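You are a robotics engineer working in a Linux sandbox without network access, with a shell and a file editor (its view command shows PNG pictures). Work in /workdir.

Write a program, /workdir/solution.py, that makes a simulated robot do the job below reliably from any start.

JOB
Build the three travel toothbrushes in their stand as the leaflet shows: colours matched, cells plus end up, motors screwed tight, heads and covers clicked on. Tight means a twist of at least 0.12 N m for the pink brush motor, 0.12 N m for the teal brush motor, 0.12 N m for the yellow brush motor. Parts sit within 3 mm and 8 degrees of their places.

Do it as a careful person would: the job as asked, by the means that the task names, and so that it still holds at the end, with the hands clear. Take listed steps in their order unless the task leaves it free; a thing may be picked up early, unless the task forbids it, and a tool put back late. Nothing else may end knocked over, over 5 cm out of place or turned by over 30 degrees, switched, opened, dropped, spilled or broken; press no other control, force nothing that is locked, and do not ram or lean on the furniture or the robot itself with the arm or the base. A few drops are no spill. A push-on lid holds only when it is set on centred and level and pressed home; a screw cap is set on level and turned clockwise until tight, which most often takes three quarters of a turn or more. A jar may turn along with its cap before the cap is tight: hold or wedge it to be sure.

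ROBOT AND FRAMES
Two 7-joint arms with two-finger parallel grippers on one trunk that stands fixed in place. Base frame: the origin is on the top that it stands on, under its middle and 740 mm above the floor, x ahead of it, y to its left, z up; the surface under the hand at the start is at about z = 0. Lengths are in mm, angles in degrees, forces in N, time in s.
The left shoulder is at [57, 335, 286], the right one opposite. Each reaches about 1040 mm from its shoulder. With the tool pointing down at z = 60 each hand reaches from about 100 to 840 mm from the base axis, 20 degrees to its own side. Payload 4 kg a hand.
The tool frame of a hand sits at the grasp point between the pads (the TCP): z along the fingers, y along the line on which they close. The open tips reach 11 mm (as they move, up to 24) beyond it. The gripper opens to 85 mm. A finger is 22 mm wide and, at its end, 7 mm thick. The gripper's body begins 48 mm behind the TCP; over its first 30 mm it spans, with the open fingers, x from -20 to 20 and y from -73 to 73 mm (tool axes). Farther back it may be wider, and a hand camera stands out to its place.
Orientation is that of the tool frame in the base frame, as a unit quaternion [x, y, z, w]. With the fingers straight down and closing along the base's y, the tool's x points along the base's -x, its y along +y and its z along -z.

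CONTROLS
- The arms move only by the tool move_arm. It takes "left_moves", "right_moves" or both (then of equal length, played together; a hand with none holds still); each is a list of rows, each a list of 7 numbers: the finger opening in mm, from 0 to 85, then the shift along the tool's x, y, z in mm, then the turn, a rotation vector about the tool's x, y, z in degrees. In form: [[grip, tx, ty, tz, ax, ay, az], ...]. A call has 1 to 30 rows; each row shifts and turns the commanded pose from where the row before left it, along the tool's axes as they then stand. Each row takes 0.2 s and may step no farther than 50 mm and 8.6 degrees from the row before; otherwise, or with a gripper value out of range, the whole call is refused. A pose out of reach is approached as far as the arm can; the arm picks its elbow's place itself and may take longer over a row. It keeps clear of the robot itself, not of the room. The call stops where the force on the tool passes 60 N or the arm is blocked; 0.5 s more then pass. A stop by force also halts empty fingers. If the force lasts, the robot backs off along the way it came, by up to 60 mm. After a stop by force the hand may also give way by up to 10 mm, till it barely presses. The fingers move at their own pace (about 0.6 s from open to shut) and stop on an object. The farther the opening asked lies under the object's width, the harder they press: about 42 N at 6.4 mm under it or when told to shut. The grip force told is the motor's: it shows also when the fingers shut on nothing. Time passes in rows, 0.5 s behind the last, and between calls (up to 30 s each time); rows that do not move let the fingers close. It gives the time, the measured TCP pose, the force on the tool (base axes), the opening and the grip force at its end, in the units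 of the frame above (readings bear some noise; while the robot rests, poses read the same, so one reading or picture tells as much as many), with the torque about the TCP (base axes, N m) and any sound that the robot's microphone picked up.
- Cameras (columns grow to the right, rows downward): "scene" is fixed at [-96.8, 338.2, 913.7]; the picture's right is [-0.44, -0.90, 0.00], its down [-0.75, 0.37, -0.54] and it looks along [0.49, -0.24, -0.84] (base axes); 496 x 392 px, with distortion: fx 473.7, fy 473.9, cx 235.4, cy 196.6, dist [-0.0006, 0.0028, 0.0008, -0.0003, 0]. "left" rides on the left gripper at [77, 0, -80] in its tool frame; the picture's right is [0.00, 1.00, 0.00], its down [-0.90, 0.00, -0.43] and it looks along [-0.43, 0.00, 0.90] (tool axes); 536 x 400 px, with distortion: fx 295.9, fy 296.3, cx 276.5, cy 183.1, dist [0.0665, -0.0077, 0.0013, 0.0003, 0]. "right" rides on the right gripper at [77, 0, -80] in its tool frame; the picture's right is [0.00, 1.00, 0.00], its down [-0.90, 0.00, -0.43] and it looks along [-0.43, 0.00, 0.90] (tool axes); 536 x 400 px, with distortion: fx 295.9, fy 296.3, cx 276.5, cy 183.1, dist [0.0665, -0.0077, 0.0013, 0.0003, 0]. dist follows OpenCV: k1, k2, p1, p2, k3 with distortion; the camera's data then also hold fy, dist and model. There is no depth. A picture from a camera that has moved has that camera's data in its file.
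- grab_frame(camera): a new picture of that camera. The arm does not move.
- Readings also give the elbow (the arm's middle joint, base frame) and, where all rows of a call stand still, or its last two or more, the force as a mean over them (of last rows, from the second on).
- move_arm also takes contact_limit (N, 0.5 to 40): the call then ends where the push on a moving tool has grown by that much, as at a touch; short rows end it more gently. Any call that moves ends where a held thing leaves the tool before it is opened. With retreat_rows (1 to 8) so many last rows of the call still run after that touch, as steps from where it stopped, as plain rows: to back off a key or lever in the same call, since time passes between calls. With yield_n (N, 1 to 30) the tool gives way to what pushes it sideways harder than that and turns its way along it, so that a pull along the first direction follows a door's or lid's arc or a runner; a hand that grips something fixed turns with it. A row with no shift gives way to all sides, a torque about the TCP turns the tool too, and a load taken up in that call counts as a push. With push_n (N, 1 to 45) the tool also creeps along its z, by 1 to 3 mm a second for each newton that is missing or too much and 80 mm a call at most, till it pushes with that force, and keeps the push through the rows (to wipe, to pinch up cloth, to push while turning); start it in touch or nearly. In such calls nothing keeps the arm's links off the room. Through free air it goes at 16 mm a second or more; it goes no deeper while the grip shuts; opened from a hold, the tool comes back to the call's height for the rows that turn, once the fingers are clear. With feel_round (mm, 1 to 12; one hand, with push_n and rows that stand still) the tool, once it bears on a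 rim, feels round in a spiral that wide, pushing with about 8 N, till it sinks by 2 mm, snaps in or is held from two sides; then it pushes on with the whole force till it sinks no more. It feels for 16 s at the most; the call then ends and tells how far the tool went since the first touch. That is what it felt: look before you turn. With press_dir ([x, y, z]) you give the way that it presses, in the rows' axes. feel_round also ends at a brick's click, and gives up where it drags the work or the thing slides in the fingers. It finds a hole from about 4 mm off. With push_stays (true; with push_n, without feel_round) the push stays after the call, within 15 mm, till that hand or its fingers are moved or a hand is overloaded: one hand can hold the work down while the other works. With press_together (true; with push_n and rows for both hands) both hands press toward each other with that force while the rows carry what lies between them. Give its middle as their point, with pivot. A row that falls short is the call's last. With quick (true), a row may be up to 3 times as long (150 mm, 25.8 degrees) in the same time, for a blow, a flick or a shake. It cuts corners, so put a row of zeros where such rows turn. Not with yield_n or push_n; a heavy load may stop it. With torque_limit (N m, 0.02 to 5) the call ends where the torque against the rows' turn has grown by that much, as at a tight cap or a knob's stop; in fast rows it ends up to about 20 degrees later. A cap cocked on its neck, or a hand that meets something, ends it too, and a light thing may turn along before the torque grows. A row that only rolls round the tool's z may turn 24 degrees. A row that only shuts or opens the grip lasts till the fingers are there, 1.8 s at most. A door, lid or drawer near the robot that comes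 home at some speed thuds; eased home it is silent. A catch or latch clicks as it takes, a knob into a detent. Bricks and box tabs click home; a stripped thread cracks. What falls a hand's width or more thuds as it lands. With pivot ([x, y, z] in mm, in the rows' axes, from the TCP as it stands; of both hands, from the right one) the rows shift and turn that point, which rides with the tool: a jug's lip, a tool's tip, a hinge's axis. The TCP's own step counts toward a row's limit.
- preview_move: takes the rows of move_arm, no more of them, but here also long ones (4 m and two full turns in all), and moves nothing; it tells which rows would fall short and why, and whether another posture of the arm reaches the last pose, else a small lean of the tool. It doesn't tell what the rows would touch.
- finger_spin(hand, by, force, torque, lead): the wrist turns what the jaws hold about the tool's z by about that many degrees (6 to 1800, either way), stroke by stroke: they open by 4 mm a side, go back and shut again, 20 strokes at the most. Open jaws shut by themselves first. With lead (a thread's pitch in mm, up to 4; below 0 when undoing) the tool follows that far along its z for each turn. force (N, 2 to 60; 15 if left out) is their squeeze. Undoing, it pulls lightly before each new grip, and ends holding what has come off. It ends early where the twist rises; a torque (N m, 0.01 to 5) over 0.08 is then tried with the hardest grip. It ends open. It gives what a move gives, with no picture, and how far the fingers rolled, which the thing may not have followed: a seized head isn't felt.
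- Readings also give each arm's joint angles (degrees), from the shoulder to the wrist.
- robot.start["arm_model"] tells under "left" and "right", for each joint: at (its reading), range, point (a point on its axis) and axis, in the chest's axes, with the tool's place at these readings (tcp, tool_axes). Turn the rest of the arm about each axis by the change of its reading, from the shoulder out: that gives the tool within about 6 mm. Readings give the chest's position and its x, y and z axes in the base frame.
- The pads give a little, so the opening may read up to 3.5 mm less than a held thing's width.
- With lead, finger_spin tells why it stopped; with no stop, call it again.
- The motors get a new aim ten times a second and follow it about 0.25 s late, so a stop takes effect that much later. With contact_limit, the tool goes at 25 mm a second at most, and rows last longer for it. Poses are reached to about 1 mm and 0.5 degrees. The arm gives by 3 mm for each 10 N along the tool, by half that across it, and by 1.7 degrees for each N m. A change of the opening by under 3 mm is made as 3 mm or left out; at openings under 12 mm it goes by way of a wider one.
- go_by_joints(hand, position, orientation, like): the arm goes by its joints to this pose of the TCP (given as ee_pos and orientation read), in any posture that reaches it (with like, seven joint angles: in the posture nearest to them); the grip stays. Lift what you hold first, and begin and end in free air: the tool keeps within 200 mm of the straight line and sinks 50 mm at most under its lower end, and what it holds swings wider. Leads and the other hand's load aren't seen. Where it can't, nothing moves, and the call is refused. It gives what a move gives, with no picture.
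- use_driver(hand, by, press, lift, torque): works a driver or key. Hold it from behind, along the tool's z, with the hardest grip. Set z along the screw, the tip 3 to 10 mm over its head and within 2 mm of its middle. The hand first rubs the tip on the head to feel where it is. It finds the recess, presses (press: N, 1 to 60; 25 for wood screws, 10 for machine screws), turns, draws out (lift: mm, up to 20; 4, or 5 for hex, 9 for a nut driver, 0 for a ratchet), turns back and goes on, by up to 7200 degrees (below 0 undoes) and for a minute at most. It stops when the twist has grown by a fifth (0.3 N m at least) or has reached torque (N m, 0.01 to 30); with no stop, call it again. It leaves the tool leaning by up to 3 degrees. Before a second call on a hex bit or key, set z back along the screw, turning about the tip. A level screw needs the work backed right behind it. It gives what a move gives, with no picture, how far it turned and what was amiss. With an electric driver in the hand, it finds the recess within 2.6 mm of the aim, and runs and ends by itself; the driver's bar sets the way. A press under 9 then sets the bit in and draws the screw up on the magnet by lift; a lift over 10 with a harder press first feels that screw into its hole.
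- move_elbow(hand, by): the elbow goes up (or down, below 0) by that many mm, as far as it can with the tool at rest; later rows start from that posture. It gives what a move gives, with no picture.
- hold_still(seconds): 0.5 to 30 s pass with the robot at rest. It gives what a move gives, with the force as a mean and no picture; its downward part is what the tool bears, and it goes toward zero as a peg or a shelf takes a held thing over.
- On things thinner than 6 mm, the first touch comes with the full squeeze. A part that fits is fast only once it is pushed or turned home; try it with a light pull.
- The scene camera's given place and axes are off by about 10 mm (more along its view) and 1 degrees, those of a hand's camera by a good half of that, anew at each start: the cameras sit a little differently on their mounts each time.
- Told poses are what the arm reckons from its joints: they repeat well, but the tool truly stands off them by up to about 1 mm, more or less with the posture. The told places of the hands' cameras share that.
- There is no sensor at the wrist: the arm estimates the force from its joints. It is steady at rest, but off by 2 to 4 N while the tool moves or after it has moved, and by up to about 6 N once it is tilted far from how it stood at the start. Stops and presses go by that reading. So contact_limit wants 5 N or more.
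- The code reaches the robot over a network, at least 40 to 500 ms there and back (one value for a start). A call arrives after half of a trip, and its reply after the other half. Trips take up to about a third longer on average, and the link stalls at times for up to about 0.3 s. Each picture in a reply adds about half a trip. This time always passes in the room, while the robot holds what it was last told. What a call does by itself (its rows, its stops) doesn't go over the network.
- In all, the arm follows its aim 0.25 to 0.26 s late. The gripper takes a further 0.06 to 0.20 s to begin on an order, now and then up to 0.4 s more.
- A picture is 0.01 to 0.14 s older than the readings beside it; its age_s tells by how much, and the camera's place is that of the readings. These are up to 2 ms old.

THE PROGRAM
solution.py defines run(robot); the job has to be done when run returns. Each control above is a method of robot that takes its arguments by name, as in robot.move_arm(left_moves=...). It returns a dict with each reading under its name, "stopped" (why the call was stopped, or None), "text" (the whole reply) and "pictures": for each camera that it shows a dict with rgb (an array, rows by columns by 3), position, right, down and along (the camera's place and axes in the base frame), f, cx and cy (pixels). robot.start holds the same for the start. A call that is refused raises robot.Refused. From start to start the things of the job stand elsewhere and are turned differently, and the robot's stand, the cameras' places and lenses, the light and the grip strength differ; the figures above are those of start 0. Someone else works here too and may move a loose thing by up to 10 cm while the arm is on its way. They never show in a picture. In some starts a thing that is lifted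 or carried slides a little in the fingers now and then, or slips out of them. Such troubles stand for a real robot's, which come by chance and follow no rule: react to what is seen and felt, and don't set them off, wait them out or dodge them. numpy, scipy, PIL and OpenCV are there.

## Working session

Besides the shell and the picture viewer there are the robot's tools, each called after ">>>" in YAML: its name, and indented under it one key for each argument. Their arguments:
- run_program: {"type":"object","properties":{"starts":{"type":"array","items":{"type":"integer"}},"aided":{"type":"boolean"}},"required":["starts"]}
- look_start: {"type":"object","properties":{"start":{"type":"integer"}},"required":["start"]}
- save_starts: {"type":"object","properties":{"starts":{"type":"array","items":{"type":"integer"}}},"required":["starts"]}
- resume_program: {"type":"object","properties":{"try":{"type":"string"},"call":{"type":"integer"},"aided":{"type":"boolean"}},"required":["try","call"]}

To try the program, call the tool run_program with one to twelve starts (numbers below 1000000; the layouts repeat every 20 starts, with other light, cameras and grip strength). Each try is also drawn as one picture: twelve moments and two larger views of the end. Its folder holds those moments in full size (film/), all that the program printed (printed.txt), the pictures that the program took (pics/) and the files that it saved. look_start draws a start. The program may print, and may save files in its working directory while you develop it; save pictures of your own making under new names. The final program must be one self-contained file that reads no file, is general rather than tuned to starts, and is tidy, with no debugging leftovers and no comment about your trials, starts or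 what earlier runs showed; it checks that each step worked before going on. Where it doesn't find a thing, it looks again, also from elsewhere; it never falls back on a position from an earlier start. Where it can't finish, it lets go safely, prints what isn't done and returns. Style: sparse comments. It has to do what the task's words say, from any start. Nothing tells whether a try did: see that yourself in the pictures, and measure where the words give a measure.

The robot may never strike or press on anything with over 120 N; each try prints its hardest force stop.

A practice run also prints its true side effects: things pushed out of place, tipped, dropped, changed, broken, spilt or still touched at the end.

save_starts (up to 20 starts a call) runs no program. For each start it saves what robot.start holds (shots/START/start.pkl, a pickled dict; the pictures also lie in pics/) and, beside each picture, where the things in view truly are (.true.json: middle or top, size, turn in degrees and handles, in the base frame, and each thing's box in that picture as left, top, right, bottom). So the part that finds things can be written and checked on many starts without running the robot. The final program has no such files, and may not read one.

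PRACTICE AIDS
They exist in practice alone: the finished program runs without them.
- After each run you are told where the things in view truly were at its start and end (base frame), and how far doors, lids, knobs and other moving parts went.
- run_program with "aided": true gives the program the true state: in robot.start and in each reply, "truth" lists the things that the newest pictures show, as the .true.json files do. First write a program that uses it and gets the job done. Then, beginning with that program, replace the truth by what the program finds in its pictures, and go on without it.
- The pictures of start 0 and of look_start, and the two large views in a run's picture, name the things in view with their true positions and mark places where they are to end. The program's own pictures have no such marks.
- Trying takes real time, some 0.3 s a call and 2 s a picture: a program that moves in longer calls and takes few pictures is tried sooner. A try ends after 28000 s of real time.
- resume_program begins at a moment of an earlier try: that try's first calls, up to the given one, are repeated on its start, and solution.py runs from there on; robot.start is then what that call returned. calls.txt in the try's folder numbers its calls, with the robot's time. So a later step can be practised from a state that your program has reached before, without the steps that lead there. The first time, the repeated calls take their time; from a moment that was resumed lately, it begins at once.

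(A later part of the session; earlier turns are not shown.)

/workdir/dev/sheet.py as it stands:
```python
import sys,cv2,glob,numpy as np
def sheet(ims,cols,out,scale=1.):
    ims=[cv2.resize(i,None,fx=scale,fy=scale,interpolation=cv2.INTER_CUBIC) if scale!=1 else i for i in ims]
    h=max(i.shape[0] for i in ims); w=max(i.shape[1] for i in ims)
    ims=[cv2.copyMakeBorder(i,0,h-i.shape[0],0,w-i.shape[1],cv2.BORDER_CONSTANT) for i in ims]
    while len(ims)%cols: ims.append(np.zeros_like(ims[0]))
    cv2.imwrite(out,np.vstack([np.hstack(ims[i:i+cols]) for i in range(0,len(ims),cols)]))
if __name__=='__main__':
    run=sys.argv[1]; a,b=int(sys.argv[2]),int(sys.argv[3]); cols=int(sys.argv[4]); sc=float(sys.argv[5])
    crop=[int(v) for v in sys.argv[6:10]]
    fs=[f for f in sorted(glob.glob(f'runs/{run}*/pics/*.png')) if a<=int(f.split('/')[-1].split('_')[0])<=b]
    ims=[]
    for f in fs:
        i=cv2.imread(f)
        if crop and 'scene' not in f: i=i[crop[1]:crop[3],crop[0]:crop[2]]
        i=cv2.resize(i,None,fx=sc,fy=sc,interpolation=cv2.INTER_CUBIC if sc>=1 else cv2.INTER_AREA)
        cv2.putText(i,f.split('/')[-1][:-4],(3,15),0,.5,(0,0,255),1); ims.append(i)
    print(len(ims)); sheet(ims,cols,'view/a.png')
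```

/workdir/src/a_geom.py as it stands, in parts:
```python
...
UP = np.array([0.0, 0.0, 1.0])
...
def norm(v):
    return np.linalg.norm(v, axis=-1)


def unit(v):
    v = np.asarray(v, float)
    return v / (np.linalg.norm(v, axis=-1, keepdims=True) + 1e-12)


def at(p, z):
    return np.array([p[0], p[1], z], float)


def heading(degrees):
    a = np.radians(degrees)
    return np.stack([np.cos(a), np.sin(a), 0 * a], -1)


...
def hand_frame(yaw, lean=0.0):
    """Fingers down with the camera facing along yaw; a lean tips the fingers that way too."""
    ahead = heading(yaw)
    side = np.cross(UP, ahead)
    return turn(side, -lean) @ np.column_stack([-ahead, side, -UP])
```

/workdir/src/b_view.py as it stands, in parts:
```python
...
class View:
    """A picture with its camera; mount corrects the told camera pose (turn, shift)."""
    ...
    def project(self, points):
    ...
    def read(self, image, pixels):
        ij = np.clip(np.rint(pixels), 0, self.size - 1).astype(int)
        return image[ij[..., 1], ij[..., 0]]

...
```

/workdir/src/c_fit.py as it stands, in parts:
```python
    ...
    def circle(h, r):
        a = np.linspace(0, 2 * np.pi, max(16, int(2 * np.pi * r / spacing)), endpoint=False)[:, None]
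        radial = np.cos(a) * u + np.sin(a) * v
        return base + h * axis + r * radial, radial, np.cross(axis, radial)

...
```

```bash
cd /workdir; cat > src/d_kin.py <<'E'


# ---------------------------------------------------------------- the arms' geometry

def spin(axis, degrees):
    """Rotation matrices about one axis for an array of angles."""
    a = np.radians(degrees)[..., None, None]
    k = np.cross(np.eye(3), axis)
    return np.eye(3) + np.sin(a) * k + (1 - np.cos(a)) * (k @ k)


def zyz(R, flip):
    """Euler angles about z, y, z; flip (1 or -1) is the sign of the middle one."""
    b = flip * np.arccos(np.clip(R[..., 2, 2], -1, 1))
    a = np.arctan2(flip * R[..., 1, 2], flip * R[..., 0, 2])
    c = np.arctan2(flip * R[..., 2, 1], -flip * R[..., 2, 0])
    return np.degrees(np.stack([a, b, c], -1))


class Chain:
    """Forward and inverse kinematics of one arm, for many postures at once."""

    def __init__(self, start, side):
        model = start["arm_model"][side]
        chest, origin = np.array(start["chest axes"]).T, np.array(start["chest position"])
        self.low, self.high = np.array(model["range"], float).T
        self.axes = unit(np.array(model["axis"]) @ chest.T)
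        self.points = np.array(model["point"]) @ chest.T + origin
        u, _, vt = np.linalg.svd(chest @ np.array(model["tool_axes"]).T)
        self.tcp, self.tool = chest @ model["tcp"] + origin, u @ vt
        points, axes, tcp, tool = self.forward(-np.array([model["at"]]))
        self.points, self.axes, self.tcp, self.tool = points[0], axes[0], tcp[0], tool[0]
        self.signs = np.sign([a[1 if k % 2 else 2] for k, a in enumerate(self.axes)])
        self.shoulder = at(self.points[0], self.points[1, 2])
        self.upper, self.fore = np.diff(self.points[1:6:2, 2])
        self.hand = self.tcp[2] - self.points[5, 2]

    def forward(self, q):
        """Points on the joints' axes, the axes, and the tool's pose."""
        R, shift = np.tile(np.eye(3), (len(q), 1, 1)), np.zeros((len(q), 3))
        points, axes = [], []
        for k in range(7):
            points.append(R @ self.points[k] + shift)
            axes.append(R @ self.axes[k])
            R = R @ spin(self.axes[k], q[:, k])
            shift = points[k] - R @ self.points[k]
        return np.stack(points, 1), np.stack(axes, 1), R @ self.tcp + shift, R @ self.tool

    def follow(self, q, p, R, rounds=3):
        """The nearest postures that bring the tool to these poses, and whether they do."""
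        for k in range(rounds + 1):
            points, axes, tcp, tool = self.forward(q)
            miss = np.concatenate([p - tcp, 300 * Rotation.from_matrix(R @ tool.transpose(0, 2, 1)).as_rotvec()], 1)
            if k == rounds:
                return q, norm(miss) < 1.0
            J = np.concatenate([np.cross(axes, tcp[:, None] - points), 300 * axes], 2)
            step = J @ np.linalg.solve(J.transpose(0, 2, 1) @ J + 25 * np.eye(6), miss[..., None])
            q = q + np.degrees(step[..., 0])

    def postures(self, p, R, swivels):
        """Postures for the poses, with the elbow swung from its highest by each swivel; and their poses' numbers."""
        wrist = p - self.hand * R[:, :, 2] - self.shoulder
        reach = norm(wrist)
        fold = (reach ** 2 - self.upper ** 2 - self.fore ** 2) / (2 * self.upper * self.fore)
        pose, swivel = [g.ravel() for g in np.meshgrid(np.nonzero((fold > -0.85) & (fold < 0.985))[0], swivels)]
        if not len(pose):
            return np.zeros((0, 7)), pose
        wrist, reach, bend = wrist[pose], reach[pose, None], np.degrees(np.arccos(fold[pose]))
        line = wrist / reach
        top = unit(UP - line * line[:, 2:])
        a = np.radians(swivel)[:, None]
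        out = np.cos(a) * top + np.sin(a) * np.cross(line, top)
        run = (reach ** 2 + self.upper ** 2 - self.fore ** 2) / (2 * reach)
        z = unit(run * line + np.sqrt(self.upper ** 2 - run ** 2) * out)
        y = self.signs[3] * unit(np.cross(z, line))
        upper = np.stack([np.cross(y, z), y, z], -1)
        fore = upper @ spin(self.axes[3], bend)
        rest = fore.transpose(0, 2, 1) @ R[pose] @ self.tool.T
        q = np.vstack([np.column_stack([zyz(upper, s), bend * self.signs[3], zyz(rest, w)])
                       for s, w in itertools.product((1, -1), repeat=2)]) * self.signs
        pose = np.tile(pose, 4)
        near = self.slack(q) > -4
        if not near.any():
            return q[near], pose[near]
        q, good = self.follow(q[near], p[pose[near]], R[pose[near]])
        good &= self.slack(q) > 0
        return q[good], pose[near][good]

    def slack(self, q):
        return np.minimum(q - self.low, self.high - q).min(-1)
E
cat > dev/common.py <<'E'
import pickle,time,json,glob,sys,os
sys.path.insert(0,'/workdir/dev')
for f in sorted(glob.glob('/workdir/src/*.py')): exec(compile(open(f).read(),f,'exec'))
from sheet import sheet
def start(s): return pickle.load(open(f'/workdir/shots/{s}/start.pkl','rb'))
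def r1(v,k=1): return np.round(np.asarray(v,float),k).tolist()
def pic(f):
    d=json.load(open(f[:-4]+'.json')); d['rgb']=cv2.imread(f)[:,:,::-1].copy(); return d
def truth(s):
    seen={}
    for c in ['scene','left','right']:
        for t in json.load(open(f'/workdir/shots/{s}/pics/000_{c}.true.json'))['things']: seen[(t['name'],tuple(t['centre']))]=t
    return list(seen.values())
E
cat > dev/t_kin.py <<'E'
from common import *
S=start(0)
for side in ('left','right'):
    c=Chain(S,side); print(r1(c.points),r1(c.axes,3),c.signs,r1(c.tcp),r1(c.tool,3),c.upper,c.fore,c.hand)
    for s in (1,5):
        T=start(s); q=np.array([T[side+'_joint angles']]); P,_,t,R=c.forward(q); print(r1(t[0]-T[side+'_ee_pos']),r1(P[0,3]-T[side+'_elbow']))
c=Chain(S,'left')
for q,p in [([6.3, 92.0, -114.9, 101.8, 95.7, 86.1, 163.1],[389.4,-125.1,146.7]),([-2.2, 50.4, -68.1, 110.8, 55.3, 60.4, 152.8],[369.7,76.9,97.9])]:
    print(r1(c.forward(np.array([q]))[2][0]-p))
t=time.time(); q,k=c.postures(np.array([[369.7,76.9,97.9]]),hand_frame(86)[None],np.arange(-60,61,30)); print(r1(q),time.time()-t)
ims=[]
for s in (16,4,5,8,13,7):
    S=start(s); v=View(S['pictures']['scene']); im=cv2.resize(v.rgb[:,:,::-1],None,fx=1.3,fy=1.3,interpolation=cv2.INTER_CUBIC)
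    def dot(P,col=(0,0,255)):
        for u in v.project(np.array(P,float)).reshape(-1,2): cv2.circle(im,tuple(((u+.5)*1.3).astype(int)),1,col,-1)
    dot([[0,0,z] for z in range(0,900,50)])
    dot([[x,0,100] for x in range(-150,151,50)],(0,255,0))
    dot([heading(a)*50 for a in range(0,360,20)],(255,0,0))
    for side in ('left','right'):
        c=Chain(S,side); P,_,t,R=c.forward(np.array([S[side+'_joint angles']])); dot(P[0],(255,0,255))
        dot([t[0]+R[0]@[x,0,z] for x in (0,50,100) for z in (0,-50,-100,-150,-200,-250)],(0,200,255))
    ims.append(im)
sheet(ims,3,'view/a.png')
E
cd /workdir; python3 dev/t_kin.py
```

```text
[[59.7, 329.9, 157.5], [59.6, 335.3, 285.8], [59.6, 341.6, 496.2], [59.6, 335.3, 706.6], [59.6, 328.9, 915.0], [59.5, 328.8, 1020.9], [59.5, 328.6, 1188.4]] [[0.0, 0.0, -1.0], [-0.0, 1.0, 0.0], [-0.0, -0.0, 1.0], [-0.0, 1.0, 0.0], [-0.0, -0.0, 1.0], [-0.0, 1.0, 0.0], [-0.0, -0.0, 1.0]] [-1.  1.  1.  1.  1.  1.  1.] [59.5, 328.6, 1330.4] [[-1.0, 0.001, -0.0], [-0.001, -1.0, -0.0], [-0.0, -0.0, 1.0]] 420.7751175467088 314.3732650440908 309.49998408643387
[-0.3, -0.7, 0.0] [-0.2, 0.4, -0.1]
[0.2, 0.5, -0.1] [-0.2, 0.8, -0.1]
[[59.9, -330.1, 157.5], [59.9, -335.5, 285.8], [59.9, -341.9, 496.2], [59.9, -335.4, 706.6], [59.9, -329.0, 915.1], [59.9, -328.9, 1020.9], [59.8, -328.8, 1188.4]] [[0.0, 0.0, 1.0], [-0.0, 1.0, 0.0], [0.0, 0.0, -1.0], [-0.0, 1.0, 0.0], [0.0, -0.0, -1.0], [-0.0, 1.0, -0.0], [0.0, -0.0, -1.0]] [ 1.  1. -1.  1. -1.  1. -1.] [59.8, -328.8, 1330.4] [[-1.0, 0.001, -0.0], [-0.001, -1.0, 0.0], [-0.0, 0.0, 1.0]] 420.81447635302374 314.30122122795046 309.49997979817385
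[-0.6, -0.2, -0.3] [0.4, 0.2, -0.3]
[-0.3, -0.1, -0.2] [0.6, -0.2, -0.4]
[-0.2, 0.5, -0.4]
[-0.0, -0.5, 0.1]
[[-4.9, 58.7, -78.6, 110.9, 63.1, 70.0, -3.9], [5.9, 39.7, -49.7, 111.2, 40.6, 48.4, 16.3], [39.1, 29.1, -0.0, 112.4, 0.0, 38.5, 55.0], [74.1, 36.9, 51.4, 113.7, -38.9, 48.3, 93.2], [86.6, 55.6, 82.0, 114.1, -60.2, 70.4, 113.8], [5.9, 39.6, -49.7, 111.3, -139.5, -48.4, -163.7], [74.1, 36.9, 51.4, 113.7, 141.1, -48.4, -86.9], [86.6, 55.7, 81.9, 114.0, 119.8, -70.4, -66.3], [171.5, -58.1, 100.4, 114.0, 63.2, 69.2, -3.5], [-109.5, -38.0, -129.1, 111.4, -38.9, 49.6, 95.3], [-97.1, -56.4, -99.1, 111.0, -60.2, 71.3, 114.3], [-109.5, -38.0, -129.1, 111.3, 141.1, -49.6, -84.8], [-97.1, -56.4, -99.1, 110.9, 119.8, -71.3, -65.8]] 0.0030541419982910156
```

View /workdir/view/a.png

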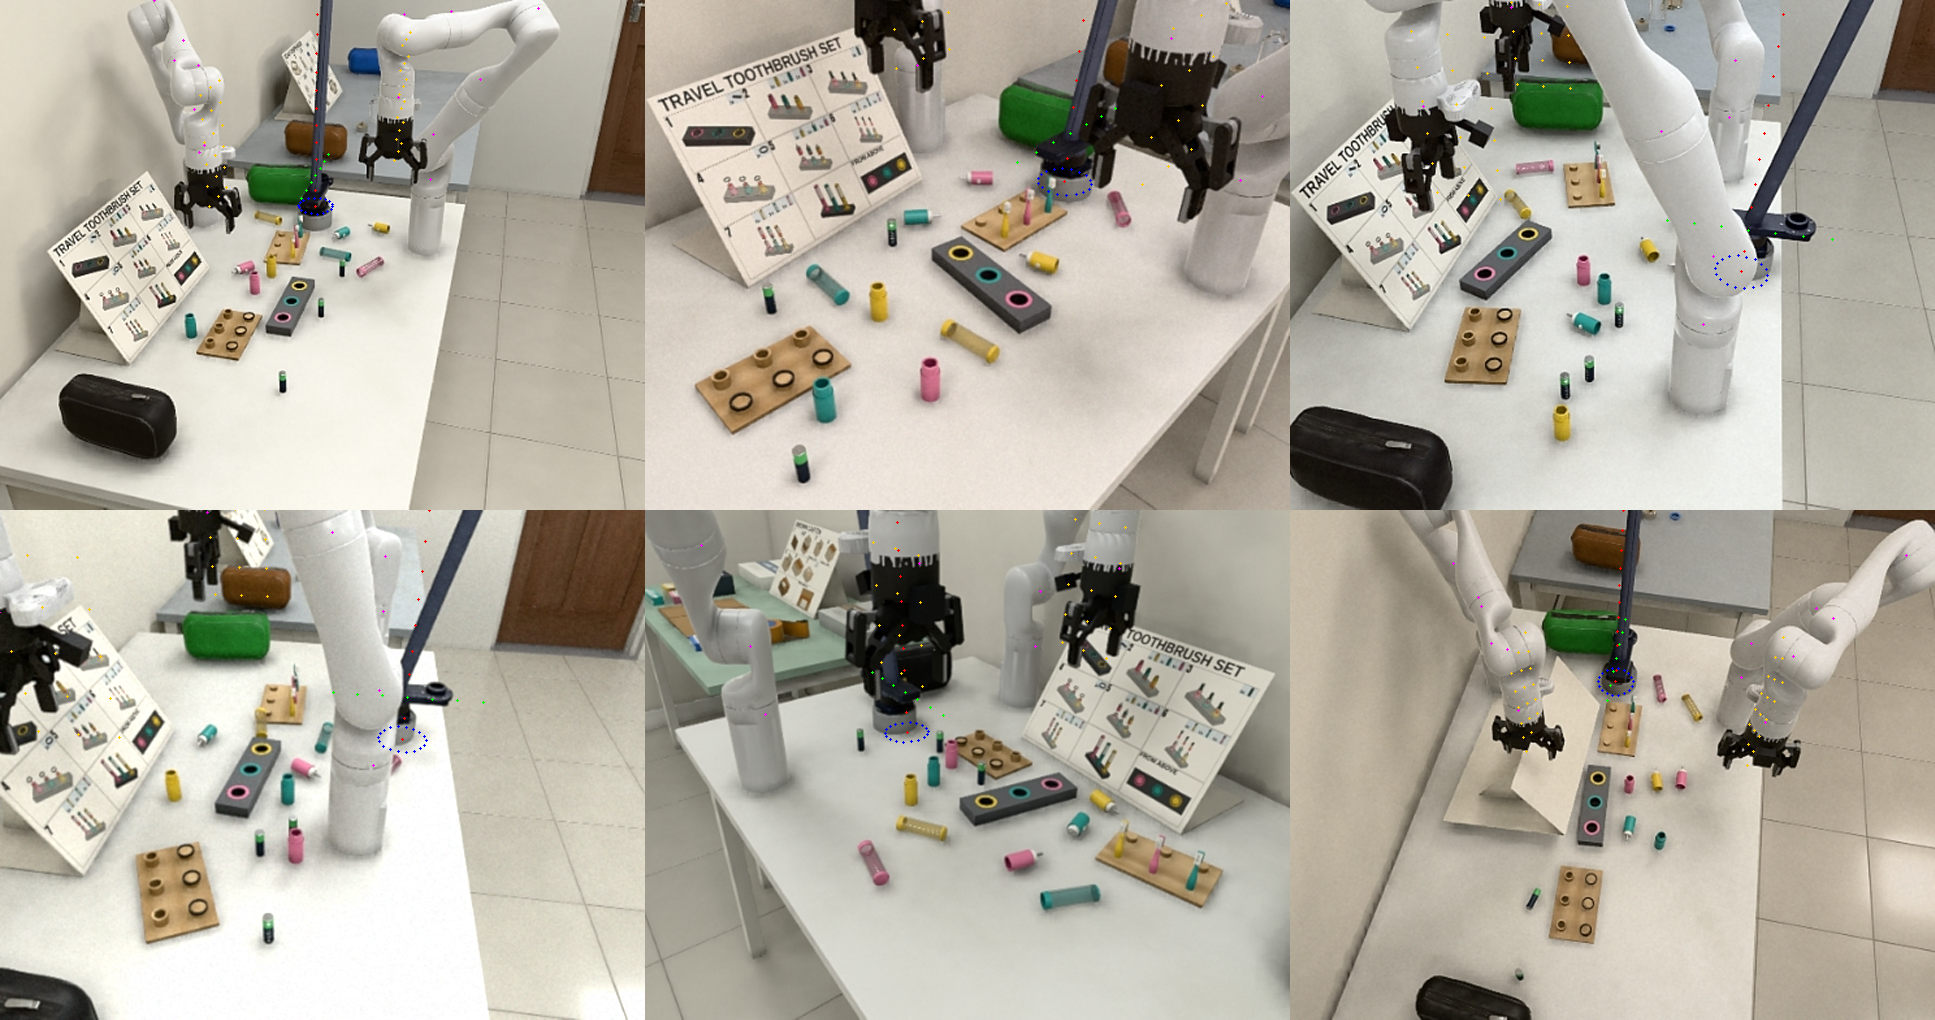

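```bash
cd /workdir && ls -R src dev && wc -l src/*.py dev/*.py && cat src/a_geom.py src/b_view.py
```

```text
dev:
cal0.py
common.py
exp.sh
lab.py
lib0.py
m0.npy
meas.py
mont.py
sheet.py
t_fit.py
t_kin.py
tab.py
z.py

src:
a_geom.py
b_view.py
c_fit.py
d_kin.py
   61 src/a_geom.py
   70 src/b_view.py
  151 src/c_fit.py
   90 src/d_kin.py
   53 dev/cal0.py
   13 dev/common.py
   69 dev/lab.py
   51 dev/lib0.py
   26 dev/meas.py
   15 dev/mont.py
   18 dev/sheet.py
   24 dev/t_fit.py
   23 dev/t_kin.py
    8 dev/tab.py
   12 dev/z.py
  684 total
"""Builds the three travel toothbrushes in their stand, step by step as the leaflet shows.

Lengths are in mm. A pose is a point and a rotation matrix in the base frame.
"""
import itertools

import cv2
import numpy as np
from scipy.ndimage import map_coordinates
from scipy.optimize import least_squares
from scipy.spatial.transform import Rotation

UP = np.array([0.0, 0.0, 1.0])
COLOURS = ("pink", "teal", "yellow")


class Trouble(Exception):
    """A step that did not work out."""


def norm(v):
    return np.linalg.norm(v, axis=-1)


def unit(v):
    v = np.asarray(v, float)
    return v / (np.linalg.norm(v, axis=-1, keepdims=True) + 1e-12)


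def at(p, z):
    return np.array([p[0], p[1], z], float)


def heading(degrees):
    a = np.radians(degrees)
    return np.stack([np.cos(a), np.sin(a), 0 * a], -1)


def bearing(v):
    return float(np.degrees(np.arctan2(v[1], v[0])))


def turn(axis, degrees):
    return Rotation.from_rotvec(unit(axis) * degrees, degrees=True).as_matrix()


def angle(a, b):
    return float(np.degrees(np.arccos(np.clip(unit(a) @ unit(b), -1, 1))))


def across(axis):
    """Two unit vectors square to the axis and to each other."""
    u = unit(np.cross(UP if abs(axis[2]) < 0.9 else [0.0, 1.0, 0.0], axis))
    return u, np.cross(axis, u)


def hand_frame(yaw, lean=0.0):
    """Fingers down with the camera facing along yaw; a lean tips the fingers that way too."""
    ahead = heading(yaw)
    side = np.cross(UP, ahead)
    return turn(side, -lean) @ np.column_stack([-ahead, side, -UP])


# ---------------------------------------------------------------- pictures

CUES = {
    "pink": (1.0, -1.0, 0.0),
    "teal": (-1.0, 0.5, 0.5),
    "yellow": (0.4, 0.6, -1.0),
    "green": (-0.5, 1.0, -0.5),
    "dark": (-0.33, -0.33, -0.33),
    "light": (0.33, 0.33, 0.33),
}


class View:
    """A picture with its camera; mount corrects the told camera pose (turn, shift)."""

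    def __init__(self, pic, mount=np.zeros(6)):
        self.pic = pic
        self.rgb = pic["rgb"]
        self.size = np.array(self.rgb.shape[1::-1])
        u, _, vt = np.linalg.svd(np.column_stack([pic["right"], pic["down"], pic["along"]]))
        self.told = u @ vt
        self.focal = np.array([pic["f"], pic.get("fy", pic["f"])])
        self.centre = np.array([pic["cx"], pic["cy"]])
        self.dist = np.asarray(pic.get("dist", np.zeros(5)), float)
        self.hidden = None
        self.cues = {}
        self.remount(mount)

    def remount(self, mount):
        self.R = self.told @ Rotation.from_rotvec(mount[:3], degrees=True).as_matrix()
        self.eye = np.asarray(self.pic["position"], float) + self.told @ mount[3:]
        return self

    def project(self, points):
        c = (np.asarray(points, float) - self.eye) @ self.R
        depth = np.maximum(c[..., 2], 1e-3)
        x, y = c[..., 0] / depth, c[..., 1] / depth
        k1, k2, p1, p2, k3 = self.dist
        r2 = np.minimum(x * x + y * y, 3.0)
        f = 1 + r2 * (k1 + r2 * (k2 + r2 * k3))
        d = np.stack([x * f + 2 * p1 * x * y + p2 * (r2 + 2 * x * x),
                      y * f + p1 * (r2 + 2 * y * y) + 2 * p2 * x * y], -1)
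        return d * self.focal + self.centre

    def rays(self, pixels):
        pixels = np.asarray(pixels, float)
        flat = ((pixels - self.centre) / self.focal).reshape(-1, 1, 2)
        xy = cv2.undistortPoints(flat, np.eye(3), self.dist).reshape(pixels.shape)
        return unit(np.concatenate([xy, np.ones_like(xy[..., :1])], -1) @ self.R.T)

    def on_level(self, pixels, z):
        d = self.rays(pixels)
        return self.eye + d * ((z - self.eye[2]) / np.minimum(d[..., 2:], -1e-3))

    def shows(self, pixels, border=3):
        inside = ((pixels > border) & (pixels < self.size - 1 - border)).all(-1)
        if self.hidden is None:
            return inside
        return inside & ~self.read(self.hidden, pixels)

    def read(self, image, pixels):
        ij = np.clip(np.rint(pixels), 0, self.size - 1).astype(int)
        return image[ij[..., 1], ij[..., 0]]

    def cue(self, name):
        if name not in self.cues:
            self.cues[name] = self.rgb.astype(np.float32) @ np.float32(CUES[name])
        return self.cues[name]
```

```bash
cd /workdir && cat src/c_fit.py src/d_kin.py dev/lab.py dev/exp.sh dev/common.py
```

```text
# ---------------------------------------------------------------- fitting outlines

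# Round parts as stacks of cones (height, radius, height, radius, cue); "own" is the part's colour.
# Rims are further circles to be seen (height, radius, cue, sign: 1 if the cue lies inside).
SHAPES = {
    "socket": dict(cones=[], rims=[(0, 19.0, "own", 1), (0, 13.85, "own", -1)]),
    "handle": dict(cones=[(0, 11.8, 44, 12.5, "own"), (44, 10.3, 58, 10.3, "own")],
                   rims=[(58, 7.7, "dark", 1)]),
    "cell": dict(cones=[(0, 6.9, 34, 6.9, "dark"), (34, 6.9, 49, 6.9, "green")], rims=[]),
    "ring": dict(cones=[(0.6, 13.4, 3.4, 13.4, "dark")], rims=[]),
    "motor": dict(cones=[(0, 12.7, 41, 12.7, "own"), (41, 10.1, 49, 10.1, None), (49, 2, 63, 2, None)], rims=[]),
    "head": dict(cones=[(0, 5.7, 15, 5.8, "own"), (15, 5.8, 38, 3.0, "own"), (38, 3.0, 46, 3.0, None),
                        (46, 7.5, 68, 7.5, None)], rims=[]),
    "cover": dict(cones=[(0, 12.8, 9, 12.8, "own"), (9, 12.6, 81, 12.6, "clear"), (81, 12.8, 84, 12.8, "own")],
                  rims=[]),
}


def pierced(eye, points, base, axis, cone):
    """Where the line of sight through each point runs through the cone: in front of it, behind it."""
    h0, r0, h1, r1 = cone[:4]
    d = points - eye
    o = eye - base
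    oh, dh = o @ axis, d @ axis
    dh = np.where(abs(dh) < 1e-6, 1e-6, dh)
    op, dp = o - oh * axis, d - dh[:, None] * axis
    ta, tb = (h0 - oh) / dh, (h1 - oh) / dh
    t = np.clip(-(dp @ op) / ((dp * dp).sum(1) + 1e-9), np.minimum(ta, tb), np.maximum(ta, tb))
    radius = r0 + (r1 - r0) * (oh + t * dh - h0) / (h1 - h0)
    hit = norm(op + t[:, None] * dp) < radius + 0.3
    return hit & (t <= 1), hit & (t > 1)


def outline(view, shape, base, axis, spacing=1.5):
    """Points of a part's outline, a point just outside of each, and their cues."""
    u, v = across(axis)
    out = []

    def circle(h, r):
        a = np.linspace(0, 2 * np.pi, max(16, int(2 * np.pi * r / spacing)), endpoint=False)[:, None]
        radial = np.cos(a) * u + np.sin(a) * v
        return base + h * axis + r * radial, radial, np.cross(axis, radial)

    def add(points, along, outward, cue, sign, owner):
        for k, cone in enumerate(shape["cones"]):
            if k != owner and len(points):
                front, behind = pierced(view.eye, points, base, axis, cone)
                if cone[4] == "clear":
                    continue
                keep = ~(front | (behind & (cone[4] in (cue, "green"))))
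                points, along, outward = points[keep], along[keep], outward[keep]
        if len(points):
            p = view.project(points)
            t = unit(view.project(points + 0.1 * along) - p)
            n = np.stack([t[:, 1], -t[:, 0]], 1)
            n *= sign * np.sign((n * (view.project(points + 0.1 * outward) - p)).sum(1))[:, None]
            out.append((points, p, n, cue))

    for k, (h0, r0, h1, r1, cue) in enumerate(shape["cones"]):
        if cue in (None, "clear"):
            continue
        for h, r, end in ((h0, r0, -1), (h1, r1, 1)):
            points, radial, tangent = circle(h, r)
            facing = (unit(view.eye - points) * radial).sum(1)
            cap_seen = (view.eye - base - h * axis) @ axis * end > 0
            keep = facing < 0.0 if cap_seen else facing > 0.0
            if cue == "green" and cap_seen and end > 0:
                keep = facing > 0.25
            outward = radial * (-1 if cue == "green" and cap_seen and end > 0 else 1)
            if cap_seen and end < 0 and k > 0:
                continue
            add(points[keep], tangent[keep], outward[keep], cue, 1, k)
        o = view.eye - base
        flat = o - (o @ axis) * axis
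        c = (r0 + (r1 - r0) * (o @ axis - h0) / (h1 - h0)) / max(norm(flat), 1e-6)
        if abs(c) < 0.9:
            s = np.linspace(0, 1, max(2, int((h1 - h0) / spacing)) + 2)[1:-1, None]
            for way in (-1, 1):
                radial = c * unit(flat) + way * np.sqrt(1 - c * c) * np.cross(axis, unit(flat))
                a, b = base + h0 * axis + r0 * radial, base + h1 * axis + r1 * radial
                add(a + s * (b - a), np.tile(unit(b - a), (len(s), 1)), np.tile(radial, (len(s), 1)), cue, 1, k)
    for h, r, cue, sign in shape["rims"]:
        if (view.eye - base - h * axis) @ axis > 0:
            points, radial, tangent = circle(h, r)
            add(points, tangent, radial, cue, sign, len(shape["cones"]) - 1)
    return out


def find_edges(image, pixels, normals, reach):
    """Along each normal, the offset and height of the steepest fall of the image."""
    s = np.arange(-reach - 3.0, reach + 3.01, 0.5)
    q = pixels[:, None] + s[None, :, None] * normals[:, None]
    profile = map_coordinates(image, [q[..., 1], q[..., 0]], order=1, mode="nearest")
    fall, s = profile[:, :-4] - profile[:, 4:], s[2:-2]
    best = (fall * np.where(abs(s) <= reach, 1 - 0.4 * (s / reach) ** 2, 0)).argmax(1)
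    height = fall[np.arange(len(best)), best]
    weight = np.clip(fall - 0.5 * height[:, None], 0, None) * (abs(s - s[best][:, None]) <= 2)
    return (weight * s).sum(1) / (weight.sum(1) + 1e-9), height


class Fit:
    """A part's pose from its outline in some views.

    spread holds how far the start may be off: shifts along, then turns about, the axes of frame.
    """

    def __init__(self, views, shape, colour, base, axis, spread, frame=np.eye(3), reach=8.0, pivot=0.0):
        shape = SHAPES[shape] if isinstance(shape, str) else shape
        base, axis = np.array(base, float), unit(axis)
        spread = np.maximum(np.array(spread, float), 1e-3)
        moved = np.zeros(6)
        self.match, self.count, self.edges = 0.0, 0, []
        while True:
            centre = base + pivot * axis
            rows, gaps, found, self.edges = [], [], [], []
            for view in views:
                for points, pixels, normals, cue in outline(view, shape, base, axis):
                    ok = view.shows(pixels)
                    if not ok.any():
                        continue
                    points, pixels, normals = points[ok], pixels[ok], normals[ok]
                    gap, height = find_edges(view.cue(colour if cue == "own" else cue), pixels, normals, reach)
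                    strong = height > 8
                    steps = [np.tile(e, (len(points), 1)) for e in frame.T]
                    steps += [np.cross(np.radians(e), points - centre) for e in frame.T]
                    rows.append(np.stack([((view.project(points + 0.01 * d) - pixels) * normals).sum(1) / 0.01
                                          for d in steps], 1))
                    gaps.append(gap)
                    found.append(strong)
                    self.edges.append((view, points[strong], (pixels + gap[:, None] * normals)[strong],
                                       normals[strong]))
            if not rows:
                break
            rows, gaps, found = np.vstack(rows), np.concatenate(gaps), np.concatenate(found)
            step = np.zeros(6)
            for scale in (reach, reach / 2, reach / 4, reach / 4):
                weight = 2.0 * found / (1 + ((gaps - rows @ step) / scale) ** 2) ** 2 / max(1, reach / 2)
                normal = rows.T @ (rows * weight[:, None]) + np.diag(spread ** -2)
                step = np.linalg.solve(normal, rows.T @ (weight * gaps) - moved / spread ** 2)
            moved += step
            axis = Rotation.from_rotvec(frame @ step[3:], degrees=True).apply(axis)
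            base = centre + frame @ step[:3] - pivot * axis
            self.count = len(gaps)
            self.match = float((found & (abs(gaps - rows @ step) < 0.9)).mean())
            self.error = np.sqrt(np.diag(np.linalg.inv(normal)))
            if reach <= 2.0:
                break
            reach = max(2.0, reach * 0.62)
        self.base, self.axis, self.moved = base, axis, moved


# ---------------------------------------------------------------- the arms' geometry

def spin(axis, degrees):
    """Rotation matrices about one axis for an array of angles."""
    a = np.radians(degrees)[..., None, None]
    k = np.cross(np.eye(3), axis)
    return np.eye(3) + np.sin(a) * k + (1 - np.cos(a)) * (k @ k)


def zyz(R, flip):
    """Euler angles about z, y, z; flip (1 or -1) is the sign of the middle one."""
    b = flip * np.arccos(np.clip(R[..., 2, 2], -1, 1))
    a = np.arctan2(flip * R[..., 1, 2], flip * R[..., 0, 2])
    c = np.arctan2(flip * R[..., 2, 1], -flip * R[..., 2, 0])
    return np.degrees(np.stack([a, b, c], -1))


class Chain:
    """Forward and inverse kinematics of one arm, for many postures at once."""

    def __init__(self, start, side):
        model = start["arm_model"][side]
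        chest, origin = np.array(start["chest axes"]).T, np.array(start["chest position"])
        self.low, self.high = np.array(model["range"], float).T
        self.axes = unit(np.array(model["axis"]) @ chest.T)
        self.points = np.array(model["point"]) @ chest.T + origin
        u, _, vt = np.linalg.svd(chest @ np.array(model["tool_axes"]).T)
        self.tcp, self.tool = chest @ model["tcp"] + origin, u @ vt
        points, axes, tcp, tool = self.forward(-np.array([model["at"]]))
        self.points, self.axes, self.tcp, self.tool = points[0], axes[0], tcp[0], tool[0]
        self.signs = np.sign([a[1 if k % 2 else 2] for k, a in enumerate(self.axes)])
        self.shoulder = at(self.points[0], self.points[1, 2])
        self.upper, self.fore = np.diff(self.points[1:6:2, 2])
        self.hand = self.tcp[2] - self.points[5, 2]

    def forward(self, q):
        """Points on the joints' axes, the axes, and the tool's pose."""
        R, shift = np.tile(np.eye(3), (len(q), 1, 1)), np.zeros((len(q), 3))
        points, axes = [], []
        for k in range(7):
            points.append(R @ self.points[k] + shift)
            axes.append(R @ self.axes[k])
            R = R @ spin(self.axes[k], q[:, k])
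            shift = points[k] - R @ self.points[k]
        return np.stack(points, 1), np.stack(axes, 1), R @ self.tcp + shift, R @ self.tool

    def follow(self, q, p, R, rounds=3):
        """The nearest postures that bring the tool to these poses, and whether they do."""
        for k in range(rounds + 1):
            points, axes, tcp, tool = self.forward(q)
            miss = np.concatenate([p - tcp, 300 * Rotation.from_matrix(R @ tool.transpose(0, 2, 1)).as_rotvec()], 1)
            if k == rounds:
                return q, norm(miss) < 1.0
            J = np.concatenate([np.cross(axes, tcp[:, None] - points), 300 * axes], 2)
            step = J @ np.linalg.solve(J.transpose(0, 2, 1) @ J + 25 * np.eye(6), miss[..., None])
            q = q + np.degrees(step[..., 0])

    def postures(self, p, R, swivels):
        """Postures for the poses, with the elbow swung from its highest by each swivel; and their poses' numbers."""
        wrist = p - self.hand * R[:, :, 2] - self.shoulder
        reach = norm(wrist)
        fold = (reach ** 2 - self.upper ** 2 - self.fore ** 2) / (2 * self.upper * self.fore)
        pose, swivel = [g.ravel() for g in np.meshgrid(np.nonzero((fold > -0.85) & (fold < 0.985))[0], swivels)]
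        if not len(pose):
            return np.zeros((0, 7)), pose
        wrist, reach, bend = wrist[pose], reach[pose, None], np.degrees(np.arccos(fold[pose]))
        line = wrist / reach
        top = unit(UP - line * line[:, 2:])
        a = np.radians(swivel)[:, None]
        out = np.cos(a) * top + np.sin(a) * np.cross(line, top)
        run = (reach ** 2 + self.upper ** 2 - self.fore ** 2) / (2 * reach)
        z = unit(run * line + np.sqrt(self.upper ** 2 - run ** 2) * out)
        y = self.signs[3] * unit(np.cross(z, line))
        upper = np.stack([np.cross(y, z), y, z], -1)
        fore = upper @ spin(self.axes[3], bend)
        rest = fore.transpose(0, 2, 1) @ R[pose] @ self.tool.T
        q = np.vstack([np.column_stack([zyz(upper, s), bend * self.signs[3], zyz(rest, w)])
                       for s, w in itertools.product((1, -1), repeat=2)]) * self.signs
        pose = np.tile(pose, 4)
        near = self.slack(q) > -4
        if not near.any():
            return q[near], pose[near]
        q, good = self.follow(q[near], p[pose[near]], R[pose[near]])
        good &= self.slack(q) > 0
        return q[good], pose[near][good]

    def slack(self, q):
        return np.minimum(q - self.low, self.high - q).min(-1)

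import pickle
M0=np.array([-0.79,-0.61,-0.04,-1.58,-4.99,-1.0])
def r1(v,k=1): return np.round(np.asarray(v,float),k).tolist()
class Arm:
    def __init__(s,robot,side,mount=M0):
        s.r=robot; s.side=side; s.last=robot.start; s.mount=mount
        s.grip=85. if s.width>84 else s.width
        if s.last[side+'_gripper_force']>5: s.grip=0.
        s.cp,s.cR=s.p,s.R
    @property
    def p(s): return np.array(s.last[s.side+'_ee_pos'])
    @property
    def R(s): return Rotation.from_quat(s.last[s.side+'_orientation']).as_matrix()
    @property
    def width(s): return s.last[s.side+'_grip_width']
    def say(s,tag):
        l=s.last; k=s.side
        extra=[x for x in l['text'].split('\n') if not x.startswith(('left_','right_','chest','t:','left joints','right joints','stops so','hardest'))]
        print(f"[{l['t']}] {tag} p",r1(s.p),'F',l[k+'_contact_force'],'M',l[k+'_moment'],'w',s.width,'gf',l[k+'_gripper_force'],extra or '')
    def rows(s,p,R,step=45.,rate=8.):
        rv=Rotation.from_matrix(s.cR.T@R).as_rotvec(degrees=True)
        n=max(1,int(np.ceil(max(norm(p-s.cp)/step,norm(rv)/rate))))
        out=[];Rc=s.cR;d=(p-s.cp)/n;dR=Rotation.from_rotvec(rv/n,degrees=True).as_matrix()
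        for i in range(n):
            out.append([s.grip]+list(Rc.T@d)+list(rv/n)); Rc=Rc@dR
        return [[float(v) for v in r] for r in out]
    def play(s,rows,tag='',**kw):
        for i in range(0,len(rows),30):
            s.last=s.r.move_arm(**{s.side+'_moves':rows[i:i+30]},**kw)
            if s.last['stopped']: break
        for r in rows:
            s.cp=s.cp+s.cR@r[1:4]; s.cR=s.cR@Rotation.from_rotvec(r[4:],degrees=True).as_matrix()
        if s.last['stopped'] or 'push_n' in kw or norm(s.cp-s.p)>12: s.cp,s.cR=s.p,s.R
        if tag is not None: s.say(tag)
        return s.last
    def go(s,p,R=None,grip=None,step=45.,rate=8.,tag='go',extra=0,**kw):
        p=np.asarray(p,float)
        if R is None: R=s.cR
        if grip is not None: s.grip=float(grip)
        s.play(s.rows(p,R,step,rate)+[[s.grip,0,0,0,0,0,0]]*extra,None,**kw)
        if tag is not None: s.say(tag+' err '+str(r1(s.p-p)))
        return s.last
    def gbj(s,p,R,like=None):
        s.last=s.r.go_by_joints(hand=s.side,position=[float(v) for v in p],orientation=[float(v) for v in Rotation.from_matrix(R).as_quat()],like=like or s.last[s.side+'_joint angles'])
        s.cp,s.cR=np.array(p,float),R; s.say('gbj '+str(s.last[s.side+'_joint angles']))
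    def spin(s,**kw):
        s.last=s.r.finger_spin(hand=s.side,**kw); s.cp,s.cR=s.p,s.R; s.grip=s.width; s.say('spin '+str(kw))
    def jaws(s,w):
        s.grip=float(w); return s.play([[s.grip,0,0,0,0,0,0]],'jaws %g'%w)
    def still(s,tag='still',n=3): return s.play([[s.grip,0,0,0,0,0,0]]*n,tag)
    def look(s):
        o=s.r.grab_frame(camera=s.side); s.truth=o.get('truth')
        return View(o['pictures'][s.side],s.mount)
    def tell(s,*names):
        for t in s.truth if isinstance(s.truth,list) else s.truth['things']:
            if any(n in t['name'] for n in names): print('   truth',t['name'],t['centre'],t['yaw'],t['tilt'])
ST=(10,10,.01,0,0,0); LY=(10,10,.01,0,0,10)
def two_looks(A,shape,col,b,z,yaws):
    vs=[]
    for y in yaws:
        A.go(at(b,z),hand_frame(y),tag=None,extra=3); vs.append(A.look())
    for v in vs:
        f=Fit([v],shape,col,b,UP,ST); print('   one',r1(f.base,2),round(f.match,2))
    f=Fit(vs,shape,col,b,UP,(10,10,3,0,0,0)); print('   fit',shape,r1(f.base,2),round(f.match,2)); return f.base
def yaws(A,col='pink'):
    A.look(); T={t['name']:t for t in (A.truth if isinstance(A.truth,list) else A.truth['things'])}
    h,m=T.get(col+' brush handle'),T.get(col+' brush motor'); st=T.get('stone toothbrush stand')
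    print('      handle',h and h['yaw'],'motor',m and (m['yaw'],m['centre'],m['tilt']),'rel',h and m and (h['yaw']-m['yaw'])%360,'tool',round(bearing(-A.R[:,0]),1),'stand',st and (st['centre'],st['yaw']))
#!/bin/bash
cat src/a_geom.py src/b_view.py src/c_fit.py dev/lab.py - > solution.py
import pickle,time,json,glob,sys,os
sys.path.insert(0,'/workdir/dev')
for f in sorted(glob.glob('/workdir/src/*.py')): exec(compile(open(f).read(),f,'exec'))
from sheet import sheet
def start(s): return pickle.load(open(f'/workdir/shots/{s}/start.pkl','rb'))
def r1(v,k=1): return np.round(np.asarray(v,float),k).tolist()
def pic(f):
    d=json.load(open(f[:-4]+'.json')); d['rgb']=cv2.imread(f)[:,:,::-1].copy(); return d
def truth(s):
    seen={}
    for c in ['scene','left','right']:
        for t in json.load(open(f'/workdir/shots/{s}/pics/000_{c}.true.json'))['things']: seen[(t['name'],tuple(t['centre']))]=t
    return list(seen.values())
```

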